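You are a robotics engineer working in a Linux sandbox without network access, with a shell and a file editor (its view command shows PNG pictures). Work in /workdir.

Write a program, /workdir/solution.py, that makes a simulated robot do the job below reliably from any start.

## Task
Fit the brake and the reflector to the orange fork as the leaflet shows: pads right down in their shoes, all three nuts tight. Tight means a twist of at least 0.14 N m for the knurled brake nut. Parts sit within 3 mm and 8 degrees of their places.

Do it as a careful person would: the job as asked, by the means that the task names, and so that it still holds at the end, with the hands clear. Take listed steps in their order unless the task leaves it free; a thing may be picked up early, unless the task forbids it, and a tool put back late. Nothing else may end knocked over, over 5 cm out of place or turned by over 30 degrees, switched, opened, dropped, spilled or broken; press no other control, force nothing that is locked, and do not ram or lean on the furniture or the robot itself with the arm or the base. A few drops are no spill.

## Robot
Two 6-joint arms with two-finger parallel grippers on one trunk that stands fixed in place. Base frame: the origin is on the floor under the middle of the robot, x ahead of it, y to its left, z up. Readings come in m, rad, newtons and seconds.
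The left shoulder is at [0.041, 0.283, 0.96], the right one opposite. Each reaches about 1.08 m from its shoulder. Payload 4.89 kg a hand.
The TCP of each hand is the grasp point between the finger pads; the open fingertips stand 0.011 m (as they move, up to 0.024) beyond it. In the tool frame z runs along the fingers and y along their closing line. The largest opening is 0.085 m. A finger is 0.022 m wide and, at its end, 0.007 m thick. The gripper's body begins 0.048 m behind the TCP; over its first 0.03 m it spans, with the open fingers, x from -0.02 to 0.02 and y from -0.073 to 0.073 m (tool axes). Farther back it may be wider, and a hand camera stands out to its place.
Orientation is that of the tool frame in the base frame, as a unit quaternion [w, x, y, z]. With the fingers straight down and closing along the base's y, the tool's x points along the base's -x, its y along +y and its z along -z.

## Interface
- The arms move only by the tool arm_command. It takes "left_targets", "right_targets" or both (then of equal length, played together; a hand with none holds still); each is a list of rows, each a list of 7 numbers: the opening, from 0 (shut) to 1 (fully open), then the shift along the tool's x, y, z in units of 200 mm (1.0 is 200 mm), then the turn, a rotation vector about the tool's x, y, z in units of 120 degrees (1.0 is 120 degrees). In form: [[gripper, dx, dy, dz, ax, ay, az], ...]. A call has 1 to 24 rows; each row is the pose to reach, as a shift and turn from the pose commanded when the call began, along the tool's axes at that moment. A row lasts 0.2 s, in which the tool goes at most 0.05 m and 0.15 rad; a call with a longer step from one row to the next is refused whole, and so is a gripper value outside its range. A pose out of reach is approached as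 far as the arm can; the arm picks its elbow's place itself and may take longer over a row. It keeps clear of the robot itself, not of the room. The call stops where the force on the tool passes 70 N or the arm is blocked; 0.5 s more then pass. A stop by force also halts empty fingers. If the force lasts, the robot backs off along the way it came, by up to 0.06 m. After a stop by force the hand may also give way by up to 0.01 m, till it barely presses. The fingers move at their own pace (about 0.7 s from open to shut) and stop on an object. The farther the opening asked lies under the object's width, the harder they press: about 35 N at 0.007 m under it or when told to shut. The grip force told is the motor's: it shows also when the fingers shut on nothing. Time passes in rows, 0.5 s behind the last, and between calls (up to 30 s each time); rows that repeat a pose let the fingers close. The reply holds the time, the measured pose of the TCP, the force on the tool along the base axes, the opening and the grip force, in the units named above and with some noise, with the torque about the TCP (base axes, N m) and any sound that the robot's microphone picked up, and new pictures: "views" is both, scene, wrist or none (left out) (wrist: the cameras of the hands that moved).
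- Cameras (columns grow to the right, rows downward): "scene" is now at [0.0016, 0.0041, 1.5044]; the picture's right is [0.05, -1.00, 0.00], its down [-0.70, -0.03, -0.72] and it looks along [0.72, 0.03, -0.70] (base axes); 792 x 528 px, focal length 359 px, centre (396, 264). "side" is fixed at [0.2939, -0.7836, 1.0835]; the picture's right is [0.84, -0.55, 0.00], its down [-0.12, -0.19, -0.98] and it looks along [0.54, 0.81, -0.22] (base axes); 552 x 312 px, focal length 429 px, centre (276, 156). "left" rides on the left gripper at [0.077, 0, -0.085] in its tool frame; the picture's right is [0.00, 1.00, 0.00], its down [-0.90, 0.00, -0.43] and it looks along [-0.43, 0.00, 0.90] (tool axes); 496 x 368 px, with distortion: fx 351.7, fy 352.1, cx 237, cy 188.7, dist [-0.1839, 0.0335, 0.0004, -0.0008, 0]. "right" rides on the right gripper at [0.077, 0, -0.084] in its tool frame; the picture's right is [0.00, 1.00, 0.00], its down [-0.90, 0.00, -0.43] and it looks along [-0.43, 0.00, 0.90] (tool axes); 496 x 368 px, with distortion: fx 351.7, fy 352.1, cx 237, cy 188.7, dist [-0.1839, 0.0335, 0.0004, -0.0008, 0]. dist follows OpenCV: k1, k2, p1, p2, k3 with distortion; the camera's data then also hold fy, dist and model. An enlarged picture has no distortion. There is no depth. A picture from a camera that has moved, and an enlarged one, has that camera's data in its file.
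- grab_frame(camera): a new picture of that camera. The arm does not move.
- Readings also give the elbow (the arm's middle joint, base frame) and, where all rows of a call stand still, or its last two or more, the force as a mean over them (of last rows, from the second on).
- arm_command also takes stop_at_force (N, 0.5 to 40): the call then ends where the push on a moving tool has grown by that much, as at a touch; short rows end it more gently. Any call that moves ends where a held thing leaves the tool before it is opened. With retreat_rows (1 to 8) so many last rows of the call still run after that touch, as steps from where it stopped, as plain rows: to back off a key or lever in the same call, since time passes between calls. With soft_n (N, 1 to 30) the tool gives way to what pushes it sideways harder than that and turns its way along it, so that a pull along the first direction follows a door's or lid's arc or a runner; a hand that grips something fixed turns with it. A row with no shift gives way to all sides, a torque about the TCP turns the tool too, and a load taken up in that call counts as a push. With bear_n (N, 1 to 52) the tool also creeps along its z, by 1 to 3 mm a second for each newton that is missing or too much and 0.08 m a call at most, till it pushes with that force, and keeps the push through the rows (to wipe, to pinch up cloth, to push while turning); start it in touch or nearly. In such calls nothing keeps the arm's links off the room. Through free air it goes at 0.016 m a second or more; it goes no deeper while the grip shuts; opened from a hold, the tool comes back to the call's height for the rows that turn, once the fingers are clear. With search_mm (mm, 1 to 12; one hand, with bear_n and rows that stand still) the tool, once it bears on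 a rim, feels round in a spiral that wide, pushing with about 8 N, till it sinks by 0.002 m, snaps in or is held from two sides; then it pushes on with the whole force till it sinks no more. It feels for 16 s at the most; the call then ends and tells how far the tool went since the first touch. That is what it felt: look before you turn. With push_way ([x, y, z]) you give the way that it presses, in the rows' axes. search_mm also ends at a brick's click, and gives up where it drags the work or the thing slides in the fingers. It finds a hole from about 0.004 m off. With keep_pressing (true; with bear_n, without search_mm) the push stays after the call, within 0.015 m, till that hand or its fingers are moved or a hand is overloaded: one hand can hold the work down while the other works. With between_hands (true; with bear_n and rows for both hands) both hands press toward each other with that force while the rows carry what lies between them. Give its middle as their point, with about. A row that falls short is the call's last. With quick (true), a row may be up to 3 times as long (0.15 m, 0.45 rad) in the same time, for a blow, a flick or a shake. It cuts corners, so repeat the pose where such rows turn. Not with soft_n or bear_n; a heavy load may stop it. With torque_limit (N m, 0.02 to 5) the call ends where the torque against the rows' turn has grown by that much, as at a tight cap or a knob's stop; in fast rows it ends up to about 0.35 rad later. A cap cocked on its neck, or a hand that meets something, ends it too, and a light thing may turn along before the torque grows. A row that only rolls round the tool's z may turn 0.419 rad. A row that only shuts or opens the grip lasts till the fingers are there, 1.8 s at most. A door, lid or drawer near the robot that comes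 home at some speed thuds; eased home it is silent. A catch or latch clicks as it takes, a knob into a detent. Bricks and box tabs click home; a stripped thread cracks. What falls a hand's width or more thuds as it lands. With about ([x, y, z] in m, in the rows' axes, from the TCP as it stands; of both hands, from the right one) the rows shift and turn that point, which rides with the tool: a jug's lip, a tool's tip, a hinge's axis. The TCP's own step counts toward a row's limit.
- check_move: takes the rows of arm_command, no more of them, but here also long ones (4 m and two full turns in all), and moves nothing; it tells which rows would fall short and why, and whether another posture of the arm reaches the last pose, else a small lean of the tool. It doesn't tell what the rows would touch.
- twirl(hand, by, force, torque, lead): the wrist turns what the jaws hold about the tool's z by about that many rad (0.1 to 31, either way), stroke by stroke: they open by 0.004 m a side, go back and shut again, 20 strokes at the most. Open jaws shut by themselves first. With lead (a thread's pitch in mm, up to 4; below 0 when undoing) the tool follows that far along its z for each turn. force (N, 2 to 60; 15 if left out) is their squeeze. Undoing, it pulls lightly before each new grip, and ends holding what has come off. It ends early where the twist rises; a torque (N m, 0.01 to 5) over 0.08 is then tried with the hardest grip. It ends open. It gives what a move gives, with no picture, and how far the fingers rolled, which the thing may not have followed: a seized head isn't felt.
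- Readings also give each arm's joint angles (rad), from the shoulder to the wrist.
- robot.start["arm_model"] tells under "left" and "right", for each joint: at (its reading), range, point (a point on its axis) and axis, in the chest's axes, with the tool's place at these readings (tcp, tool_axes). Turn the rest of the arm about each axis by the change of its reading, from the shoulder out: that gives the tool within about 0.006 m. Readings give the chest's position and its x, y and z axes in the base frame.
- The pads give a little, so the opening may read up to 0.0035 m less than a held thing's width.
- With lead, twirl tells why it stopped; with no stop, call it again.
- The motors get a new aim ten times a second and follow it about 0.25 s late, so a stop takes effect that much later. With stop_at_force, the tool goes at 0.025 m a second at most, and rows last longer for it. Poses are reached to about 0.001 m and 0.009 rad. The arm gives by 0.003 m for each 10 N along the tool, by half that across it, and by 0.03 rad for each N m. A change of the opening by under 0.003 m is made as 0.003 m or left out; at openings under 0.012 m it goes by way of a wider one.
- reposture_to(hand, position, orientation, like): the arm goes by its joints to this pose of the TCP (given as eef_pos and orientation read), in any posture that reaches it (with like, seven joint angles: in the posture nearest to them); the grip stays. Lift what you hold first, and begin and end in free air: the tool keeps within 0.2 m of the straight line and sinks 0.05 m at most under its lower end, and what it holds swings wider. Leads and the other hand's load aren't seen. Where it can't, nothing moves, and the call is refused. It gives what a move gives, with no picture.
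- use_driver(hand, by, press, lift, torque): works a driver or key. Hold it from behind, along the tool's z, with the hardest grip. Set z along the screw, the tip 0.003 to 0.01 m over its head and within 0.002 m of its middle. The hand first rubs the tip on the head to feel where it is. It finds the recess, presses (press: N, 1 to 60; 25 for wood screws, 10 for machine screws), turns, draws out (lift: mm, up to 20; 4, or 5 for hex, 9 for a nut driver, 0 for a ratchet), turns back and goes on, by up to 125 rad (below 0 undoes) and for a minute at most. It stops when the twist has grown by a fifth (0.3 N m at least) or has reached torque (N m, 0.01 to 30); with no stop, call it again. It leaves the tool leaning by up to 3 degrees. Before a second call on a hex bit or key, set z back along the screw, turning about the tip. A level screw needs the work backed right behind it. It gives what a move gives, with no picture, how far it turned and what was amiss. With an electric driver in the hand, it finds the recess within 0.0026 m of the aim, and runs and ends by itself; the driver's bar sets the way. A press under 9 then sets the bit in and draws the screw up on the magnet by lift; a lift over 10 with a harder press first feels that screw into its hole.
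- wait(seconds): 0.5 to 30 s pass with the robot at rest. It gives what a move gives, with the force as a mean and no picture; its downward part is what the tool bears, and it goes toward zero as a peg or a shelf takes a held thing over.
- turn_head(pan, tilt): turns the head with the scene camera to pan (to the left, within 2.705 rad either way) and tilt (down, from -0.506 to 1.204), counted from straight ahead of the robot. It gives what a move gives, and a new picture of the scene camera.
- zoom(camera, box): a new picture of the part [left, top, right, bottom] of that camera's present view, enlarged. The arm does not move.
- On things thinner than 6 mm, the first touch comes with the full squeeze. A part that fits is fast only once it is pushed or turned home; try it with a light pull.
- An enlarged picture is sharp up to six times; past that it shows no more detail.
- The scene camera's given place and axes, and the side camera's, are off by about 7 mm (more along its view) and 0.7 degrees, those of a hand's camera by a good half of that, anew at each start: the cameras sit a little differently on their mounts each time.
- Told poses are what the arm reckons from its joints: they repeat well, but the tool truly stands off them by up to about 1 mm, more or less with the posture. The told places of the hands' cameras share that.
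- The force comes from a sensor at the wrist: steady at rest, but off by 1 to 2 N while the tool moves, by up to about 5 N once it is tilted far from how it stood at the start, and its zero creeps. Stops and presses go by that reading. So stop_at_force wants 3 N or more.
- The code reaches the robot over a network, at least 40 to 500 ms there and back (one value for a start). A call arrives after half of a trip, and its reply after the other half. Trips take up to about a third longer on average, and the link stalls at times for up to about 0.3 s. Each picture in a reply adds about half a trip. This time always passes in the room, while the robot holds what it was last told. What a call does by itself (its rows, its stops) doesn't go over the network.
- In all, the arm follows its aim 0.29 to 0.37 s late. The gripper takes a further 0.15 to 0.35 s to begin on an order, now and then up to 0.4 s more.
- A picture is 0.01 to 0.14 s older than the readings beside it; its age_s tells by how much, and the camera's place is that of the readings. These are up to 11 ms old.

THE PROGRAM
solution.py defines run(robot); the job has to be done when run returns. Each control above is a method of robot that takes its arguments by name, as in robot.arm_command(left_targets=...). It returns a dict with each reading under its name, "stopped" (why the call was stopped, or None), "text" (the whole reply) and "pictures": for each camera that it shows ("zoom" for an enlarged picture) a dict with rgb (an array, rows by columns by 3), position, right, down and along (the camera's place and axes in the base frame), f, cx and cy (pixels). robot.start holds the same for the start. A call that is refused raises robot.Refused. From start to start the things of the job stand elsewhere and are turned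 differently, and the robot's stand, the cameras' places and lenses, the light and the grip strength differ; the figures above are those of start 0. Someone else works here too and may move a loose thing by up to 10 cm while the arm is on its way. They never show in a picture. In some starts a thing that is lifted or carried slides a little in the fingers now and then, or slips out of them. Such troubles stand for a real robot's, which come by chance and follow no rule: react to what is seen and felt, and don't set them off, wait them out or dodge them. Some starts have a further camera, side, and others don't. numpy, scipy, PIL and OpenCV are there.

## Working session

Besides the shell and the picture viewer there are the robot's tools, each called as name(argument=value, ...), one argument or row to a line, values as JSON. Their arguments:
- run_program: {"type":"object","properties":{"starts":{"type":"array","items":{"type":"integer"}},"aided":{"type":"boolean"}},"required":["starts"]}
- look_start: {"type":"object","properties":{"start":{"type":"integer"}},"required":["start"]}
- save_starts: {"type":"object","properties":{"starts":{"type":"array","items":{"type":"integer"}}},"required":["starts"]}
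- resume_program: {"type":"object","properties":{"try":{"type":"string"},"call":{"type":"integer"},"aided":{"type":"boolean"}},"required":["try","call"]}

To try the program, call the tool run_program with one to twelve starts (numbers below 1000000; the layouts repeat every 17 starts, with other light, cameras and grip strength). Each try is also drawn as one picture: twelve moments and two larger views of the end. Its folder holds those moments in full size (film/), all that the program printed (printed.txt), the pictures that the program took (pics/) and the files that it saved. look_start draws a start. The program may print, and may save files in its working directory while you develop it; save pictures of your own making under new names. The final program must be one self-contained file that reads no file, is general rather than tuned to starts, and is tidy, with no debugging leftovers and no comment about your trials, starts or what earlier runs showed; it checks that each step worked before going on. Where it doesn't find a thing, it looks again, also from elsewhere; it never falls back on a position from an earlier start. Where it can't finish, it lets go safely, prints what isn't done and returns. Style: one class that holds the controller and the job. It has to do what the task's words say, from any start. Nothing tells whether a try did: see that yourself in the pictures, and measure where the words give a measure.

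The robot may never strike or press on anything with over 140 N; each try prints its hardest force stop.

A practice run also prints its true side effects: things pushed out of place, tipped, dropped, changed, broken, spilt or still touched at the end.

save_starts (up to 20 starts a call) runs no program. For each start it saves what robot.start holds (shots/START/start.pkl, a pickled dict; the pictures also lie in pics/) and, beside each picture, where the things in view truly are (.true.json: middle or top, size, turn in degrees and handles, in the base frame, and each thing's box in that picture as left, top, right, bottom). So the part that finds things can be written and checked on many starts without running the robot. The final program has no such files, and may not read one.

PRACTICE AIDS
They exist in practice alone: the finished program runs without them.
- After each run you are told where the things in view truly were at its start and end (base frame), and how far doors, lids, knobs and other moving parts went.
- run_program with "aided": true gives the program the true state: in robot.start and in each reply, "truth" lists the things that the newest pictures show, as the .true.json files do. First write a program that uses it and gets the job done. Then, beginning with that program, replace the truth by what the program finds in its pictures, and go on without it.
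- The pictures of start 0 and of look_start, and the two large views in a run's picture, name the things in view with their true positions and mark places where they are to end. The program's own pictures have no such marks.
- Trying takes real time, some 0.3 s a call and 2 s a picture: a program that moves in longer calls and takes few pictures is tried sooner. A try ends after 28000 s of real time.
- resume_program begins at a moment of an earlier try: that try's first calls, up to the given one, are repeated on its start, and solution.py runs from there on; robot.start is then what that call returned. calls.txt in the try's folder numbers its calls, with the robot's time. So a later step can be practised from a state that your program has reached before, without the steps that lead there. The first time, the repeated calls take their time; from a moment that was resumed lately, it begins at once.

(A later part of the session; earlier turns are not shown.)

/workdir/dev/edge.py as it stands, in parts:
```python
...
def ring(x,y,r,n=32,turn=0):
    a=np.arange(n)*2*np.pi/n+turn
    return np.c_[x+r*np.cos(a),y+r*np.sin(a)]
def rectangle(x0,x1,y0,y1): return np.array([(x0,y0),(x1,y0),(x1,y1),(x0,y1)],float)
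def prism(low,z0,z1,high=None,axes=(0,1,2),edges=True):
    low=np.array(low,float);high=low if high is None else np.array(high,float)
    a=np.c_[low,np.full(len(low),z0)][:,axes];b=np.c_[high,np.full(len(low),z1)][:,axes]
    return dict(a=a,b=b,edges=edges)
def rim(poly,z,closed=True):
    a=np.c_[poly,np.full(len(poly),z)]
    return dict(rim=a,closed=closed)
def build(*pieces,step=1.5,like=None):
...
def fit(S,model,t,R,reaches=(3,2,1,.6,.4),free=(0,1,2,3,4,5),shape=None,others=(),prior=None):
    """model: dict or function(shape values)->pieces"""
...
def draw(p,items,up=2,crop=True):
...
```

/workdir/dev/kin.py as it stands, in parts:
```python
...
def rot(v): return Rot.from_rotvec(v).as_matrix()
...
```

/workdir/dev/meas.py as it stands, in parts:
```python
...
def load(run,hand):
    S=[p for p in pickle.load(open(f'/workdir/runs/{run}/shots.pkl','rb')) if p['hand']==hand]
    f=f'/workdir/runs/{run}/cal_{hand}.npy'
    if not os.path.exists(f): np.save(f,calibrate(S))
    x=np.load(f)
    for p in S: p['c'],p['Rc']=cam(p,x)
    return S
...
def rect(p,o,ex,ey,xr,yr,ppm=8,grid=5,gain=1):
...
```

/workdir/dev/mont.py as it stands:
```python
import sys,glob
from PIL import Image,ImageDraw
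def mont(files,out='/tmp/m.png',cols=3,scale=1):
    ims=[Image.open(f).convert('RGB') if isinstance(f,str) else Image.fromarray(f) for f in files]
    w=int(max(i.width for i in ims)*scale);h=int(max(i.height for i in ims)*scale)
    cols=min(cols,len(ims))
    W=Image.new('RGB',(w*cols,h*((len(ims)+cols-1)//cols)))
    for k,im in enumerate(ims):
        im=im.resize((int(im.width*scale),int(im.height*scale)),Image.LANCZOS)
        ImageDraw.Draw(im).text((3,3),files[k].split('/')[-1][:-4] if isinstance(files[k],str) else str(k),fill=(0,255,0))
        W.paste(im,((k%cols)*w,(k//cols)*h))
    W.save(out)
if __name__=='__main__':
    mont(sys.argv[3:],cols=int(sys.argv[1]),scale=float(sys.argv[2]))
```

View /tmp/m.png

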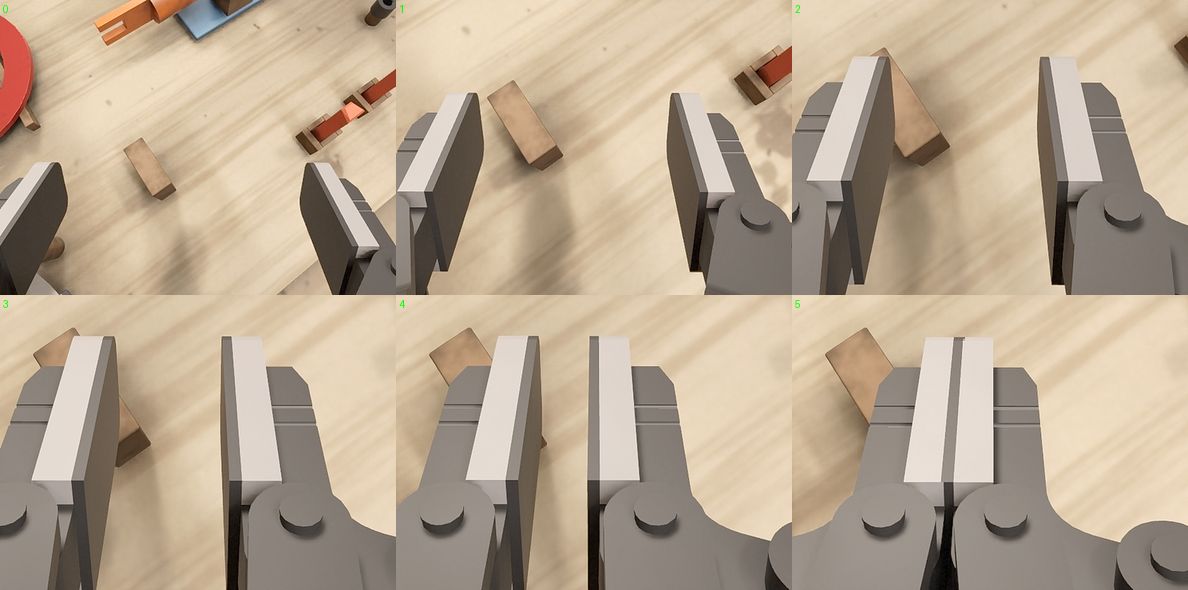

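run_program(
  starts=[0],
  aided=true,
)

```text
start 0: the program ran to its end; ended at 40 s after 30 calls; force stops 0; side effects: none; picture: runs/008_start0/film.png
truly, at the start (base frame, m): cradle brake arm middle [0.73, 0.344, 0.743], turned 16.0 degrees; clamp brake arm middle [0.689, -0.214, 0.745], turned -92.0 degrees; brake pad middle [0.71, 0.13, 0.769], turned -90.0 degrees; boss washer middle [0.7, 0.03, 0.752], turned -90.0 degrees; booster sleeve middle [0.755, 0.03, 0.757], turned -90.0 degrees; brake pad middle [0.71, 0.085, 0.769], turned -90.0 degrees; boss washer middle [0.7, -0.018, 0.752], turned -90.0 degrees; booster sleeve middle [0.755, -0.018, 0.757], turned -90.0 degrees; brake booster middle [0.885, 0.309, 0.753], turned -90.0 degrees; white reflector middle [0.885, -0.393, 0.754], turned -90.0 degrees; knurled brake nut middle [0.725, -0.085, 0.756], turned -90.0 degrees; knurled brake nut middle [0.725, -0.135, 0.756], turned -90.0 degrees; knurled brake nut middle [0.726, -0.185, 0.756], turned -83.0 degrees
truly, at the end (base frame, m): cradle brake arm middle [0.73, 0.344, 0.743], turned 16.0 degrees; clamp brake arm middle [0.689, -0.214, 0.745], turned -92.0 degrees; brake pad middle [0.71, 0.13, 0.769], turned -90.0 degrees; boss washer middle [0.7, 0.03, 0.752], turned -90.0 degrees; booster sleeve middle [0.755, 0.03, 0.757], turned -90.0 degrees; brake pad middle [0.71, 0.085, 0.769], turned -90.0 degrees; boss washer middle [0.7, -0.018, 0.752], turned -90.0 degrees; booster sleeve middle [0.755, -0.018, 0.757], turned -90.0 degrees; brake booster middle [0.885, 0.309, 0.753], turned -90.0 degrees; white reflector middle [0.885, -0.393, 0.754], turned -90.0 degrees; knurled brake nut middle [0.725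, -0.085, 0.756], turned -90.0 degrees; knurled brake nut middle [0.725, -0.135, 0.756], turned -90.0 degrees; knurled brake nut middle [0.726, -0.185, 0.756], turned -83.0 degrees; fork jig middle [0.885, -0.038, 0.793], turned -90.0 degrees; brake board middle [0.81, -0.035, 0.759], turned -90.0 degrees; leaflet middle [1.146, -0.08, 0.863], turned -90.0 degrees
[0. 0. 0.] [0.2 0.  0.3] [ 0 -1  0 -1  3  2]
[0.3 0.  0. ] [-0.1  0.   0.3] [ 0 -2  1  0  3  2]
[0.3 0.  0. ] [0.5 0.1 0.3] [ 0  0 -3 -2  3  0]
[0.3 0.  0. ] [0.2 0.1 0.4] [ 1 -1 -1  0  3  2]
[0.3 0.  0. ] [-0.1  0.1  0.4] [ 1 -2  0  1  3  2]
[-0.3  0.   0. ] [0.2 0.1 0.4] [ 1 -1 -1  0  3  2]
[-0.3  0.   0. ] [0.5 0.1 0.4] [ 0  0 -3  0  3  2]
[-0.3  0.   0. ] [0.4 0.1 0.2] [ 0  0 -2 -1  3  2]
[-0.3  0.   0. ] [ 0.1 -0.1  0.3] [ 0 -1  0 -1  3  2]
[-0.3  0.   0. ] [ 0.4 -0.1  0.3] [ 0  0 -2 -2  3  2]
[0.  0.3 0. ] [ 0.4 -0.4  0.3] [ 1  0 -2 -2  3  2]
[0.  0.3 0. ] [0.3 0.6 0.3] [ 1  0 -1  0  3  0]
[0.  0.3 0. ] [0.3 0.3 0.3] [ 1  1 -2 -2  4  0]
[0.  0.3 0. ] [ 0.3 -0.   0.3] [ 2  1 -2 -2  4  1]
[ 0.  -0.3  0. ] [0.3 0.3 0.3] [ 1  1 -2 -2  4  0]
[ 0.  -0.3  0. ] [0.3 0.6 0.3] [ 1  0 -1 -2  3  0]
[ 0.  -0.3  0. ] [0.3 0.9 0.3] [ 1  0  0 -2  3  0]
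[ 0.  -0.3  0. ] [ 0.4 -0.1  0.3] [ 0  0 -2 -2  3  2]
[ 0.  0. -1.] [ 0.3 -0.1  0.1] [ 0  1 -2 -1  3  2]
[ 0.  0. -1.] [ 0.4 -0.   0.1] [ 0  1 -2 -1  3  2]
[ 0.  0. -1.] [ 0.5 -0.  -0. ] [ 0  0 -3  0  3  2]
[ 0.  0. -1.] [ 0.5 -0.   1. ] [ 0 -1 -3 -2  3  2]
[0. 0. 0.] [ 0.5 -0.   1. ] [ 0 -1 -3 -2  3  2]
[0. 0. 0.] [ 0.5 -0.   1. ] [ 0 -1 -3 -2  3  2]
[0. 0. 5.] [0.4 0.1 0.4] [ 0  0 -1 -1  3  2]
[ 0.  0. -5.] [ 0.3 -0.   0.3] [ 0  1 -1 -1  3  2]
[0. 0. 5.] [-0.   0.1  0.4] [ 1  0 -1 -1  3  2]
[ 0.  0. -5.] [ 0.3 -0.1  0.5] [ 1  1 -1 -1  3  2]
```

```bash
cd /workdir/dev; cat > shapes3.py <<'E'
from meas import *
from edge import *
out=[]
S=load('007_start0','left')
for p in S:
    g=p['gap']*500
    f=lambda x:[prism(rectangle(-x[0],11,s*(g+x[1]),s*(g+x[2])),-x[3],0) for s in(1,-1)]+[prism(rectangle(-x[0],11.01,s*(g+x[4]),s*(g+x[2])),-x[3],0.01) for s in(1,-1)][:0]
    tip=11+13*(1-(g/42.5)**2)
    t,R,x,q=fit([p],f,p['tcp']+p['R']@[0,0,tip/1000],p['R'],shape=[11,0,6.5,37.5,1.3],free=(1,2),reaches=(2.5,1.5,1,.6,.4))
    print(p['gap'],np.round(p['R'].T@(t-p['tcp'])*1000,2),np.round(x,2),q)
    out.append(draw(p,[(build(*f(x)),t,R)]))
L=load('006_start0','left');B=[p for p in L if p['tag']=='booster']
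K=rot([0,0,-np.pi/2])
def booster(x):
    a=np.linspace(-1,1,27)*np.radians(x[3]);c=np.c_[x[0]+x[1]*np.cos(a),x[2]*np.sin(a)];n=np.c_[x[2]*np.cos(a),x[1]*np.sin(a)];n/=np.linalg.norm(n,axis=1,keepdims=True)
    return [rim(c+n*x[4],0,False),rim(c-n*x[4],0,False)]+[rim(ring(0,s*x[5],x[6]),0) for s in(1,-1)]+[rim((ring(0,0,x[7])[8:25]@np.array([[np.cos(.5),np.sin(.5)],[-np.sin(.5),np.cos(.5)]])+[0,x[5]])*[1,s],0,False) for s in(1,-1)]
t,R,x,q=fit(B,booster,(.885,.351,.756),K,shape=[31,50.5,50,122,9,42,3.5,9],free=(0,1,2,5),reaches=(2.5,1.5,1,.6,.5))
print(t,np.round(x,2),q);out+=[draw(p,[(build(*booster(x)),t,R)]) for p in B]
mont(out,cols=4,scale=.55)
E
python3 shapes3.py
```

```text
0.0852 [ 0.13  0.26 11.07] [10.72 -0.23  6.38 37.02  1.3 ] [0.85]
0.0504 [ 2.06  0.4  17.74] [10.08 -0.94  5.45 35.84  1.3 ] [0.84]
0.0304 [-3.17 -0.05 25.5 ] [11.84  0.63  7.55 35.54  1.3 ] [0.82]
0.0184 [-3.75 -0.1  27.1 ] [11.98  0.44  7.42 35.76  1.3 ] [0.85]
0.0089 [-4.32 -0.14 28.11] [12.13  0.17  7.2  36.06  1.3 ] [0.88]
0.0 [-5.13 -0.23 28.98] [11.19 -0.    6.07 36.45  1.3 ] [0.76]
[0.88497133 0.35154163 0.7560099 ] [ 29.91  51.69  49.97 119.98   8.9   41.74   3.4    8.86] [0.83 0.9 ]
```

View /tmp/m.png

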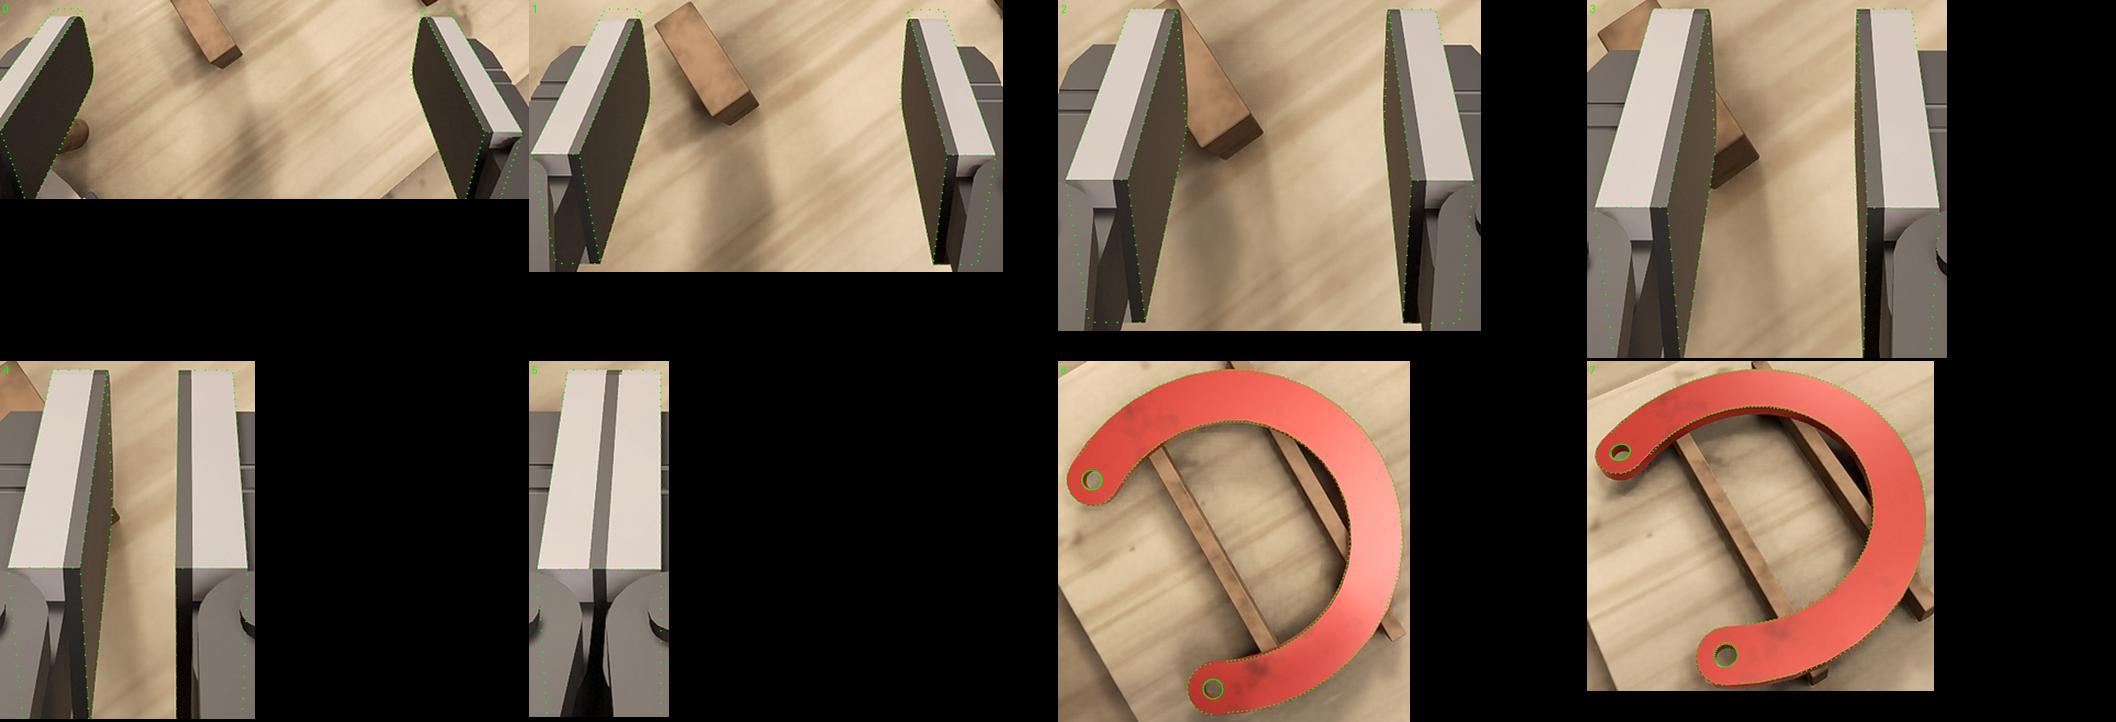

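```bash
cd /workdir/dev
python3 - <<'E'
from meas import *
ims=[]
for run,hand in [('005_start3','right'),('005_start14','right'),('005_start7','left'),('005_start5','right')]:
    p=[p for p in load(run,hand) if p['tag']=='wide'][0]
    f=np.log(cv2.GaussianBlur(p['rgb'].astype('f4'),(0,0),1)+4)
    rg=f[...,0]-f[...,1];gb=f[...,1]-f[...,2];rb=rg+gb
    print(run,np.median(rg),np.median(gb),np.median(p['rgb'],(0,1)))
    ims+=[p['rgb'],np.dstack([np.clip(128+(rb-np.median(rb))*300,0,255).astype('u1')]*3)]
mont(ims,cols=4,scale=.8)
R=load('006_start0','right');L=load('006_start0','left')
W=[p for p in R if p['tag']=='wide'][0];W2=[p for p in L if p['tag']=='wide']
a=rect(W,(.885,-.035,.739+.062),(0,-1,0),(1,0,0),(40,270),(-70,70),ppm=3,grid=10,gain=1.3)
b=rect(W2[-3],(.885,-.035,.739+.05),(0,-1,0),(1,0,0),(-130,130),(-70,70),ppm=3,grid=10,gain=1.3)
mont([a,b],'/tmp/m2.png',cols=2)
E
```

```text
005_start3 0.14370394 0.19711399 [121. 107.  90.]
005_start14 0.13622046 0.18981361 [102.  88.  72.]
005_start7 0.18856943 0.2696936 [174. 138. 102.]
005_start5 0.101724386 0.15831709 [92. 81. 68.]
```

View /tmp/m.png

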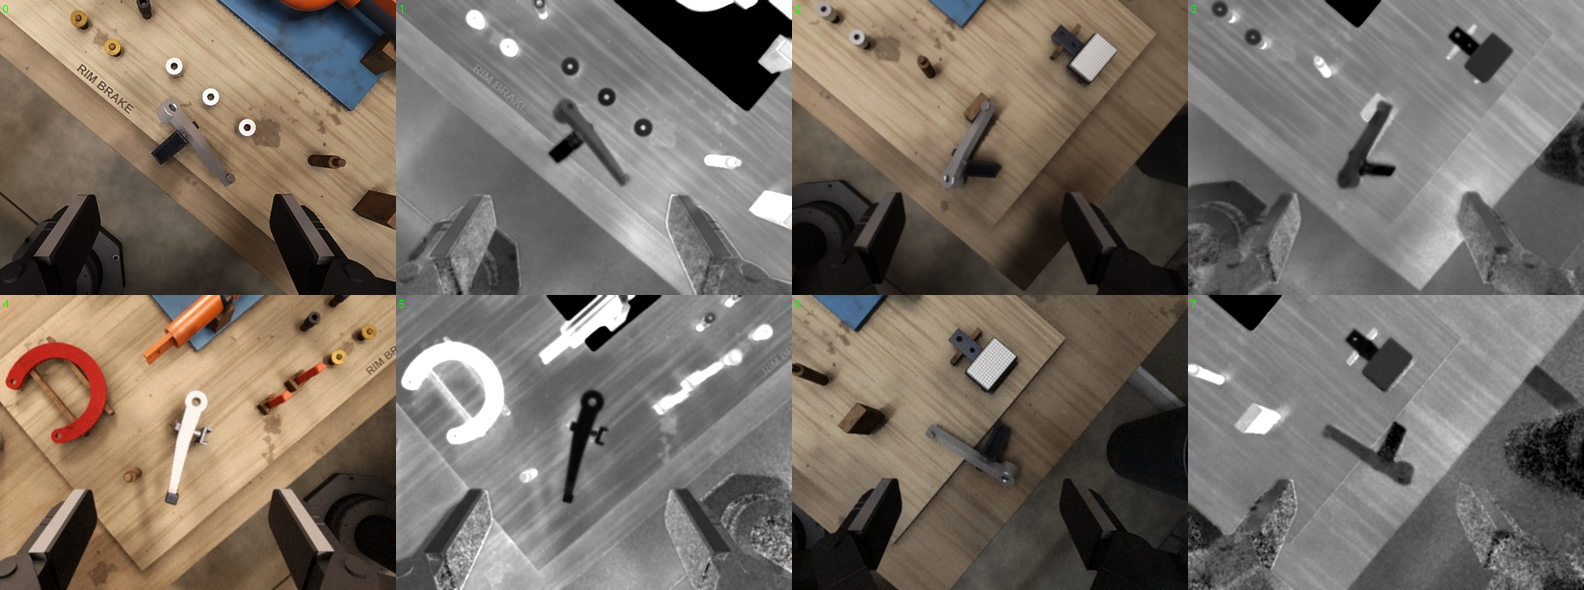

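View /tmp/m2.png

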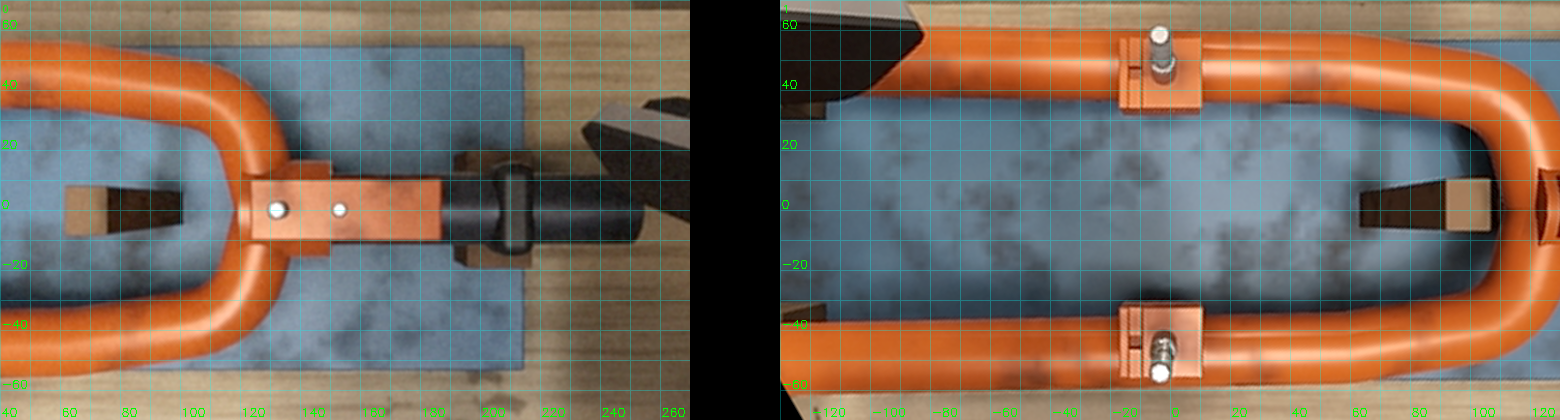

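```bash
cd /workdir; ls; ls dev runs shots; wc -l dev/*.py; cat solution.py
```

```text
dev
pics
runs
shots
solution.py
start0
dev:
__pycache__
ba.py
edge.py
kin.py
lib.py
meas.py
mont.py
shapes1.py
shapes2.py
shapes3.py
t1.py

runs:
002_start0
003_start0
004_start0
005_start12
005_start14
005_start2
005_start3
005_start4
005_start5
005_start6
005_start7
006_start0
007_start0
008_start0

shots:
0
1
10
11
12
13
14
15
16
2
3
4
5
6
7
8
9
   47 dev/ba.py
  110 dev/edge.py
   45 dev/kin.py
   76 dev/lib.py
   35 dev/meas.py
   14 dev/mont.py
   31 dev/shapes1.py
   35 dev/shapes2.py
   19 dev/shapes3.py
   12 dev/t1.py
  424 total
import sys; sys.path.insert(0,'/workdir/dev')
from lib import *
def run(robot):
    b=Bot(robot);h='left'
    R=frame(rad(45),rad(-35)); tgt=np.array([.93,.02,.9])
    b.goto(h,tgt,R); c=np.zeros(3)
    for d in [(0,0,0)]+[(.3,0,0)]*4+[(-.3,0,0)]*5+[(0,.3,0)]*4+[(0,-.3,0)]*4+[(0,0,-1)]*4+[(0,0,0)]*2+[(0,0,5),(0,0,-5)]*2:
        d=np.array(d)/1000;c+=d
        b.last=robot.arm_command(left_targets=[[1,*(R.T@d/.2),0,0,0]])
        p,R1=b.pose(h);q=b.q(h)[[0,1,3,4,5,6]]; qi=ik(h,tgt+c,R)[0][[0,1,3,4,5,6]]
        print(d*1000,np.round((p-tgt-c)*1000,1),np.round((q-qi)*1000).astype(int))
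```

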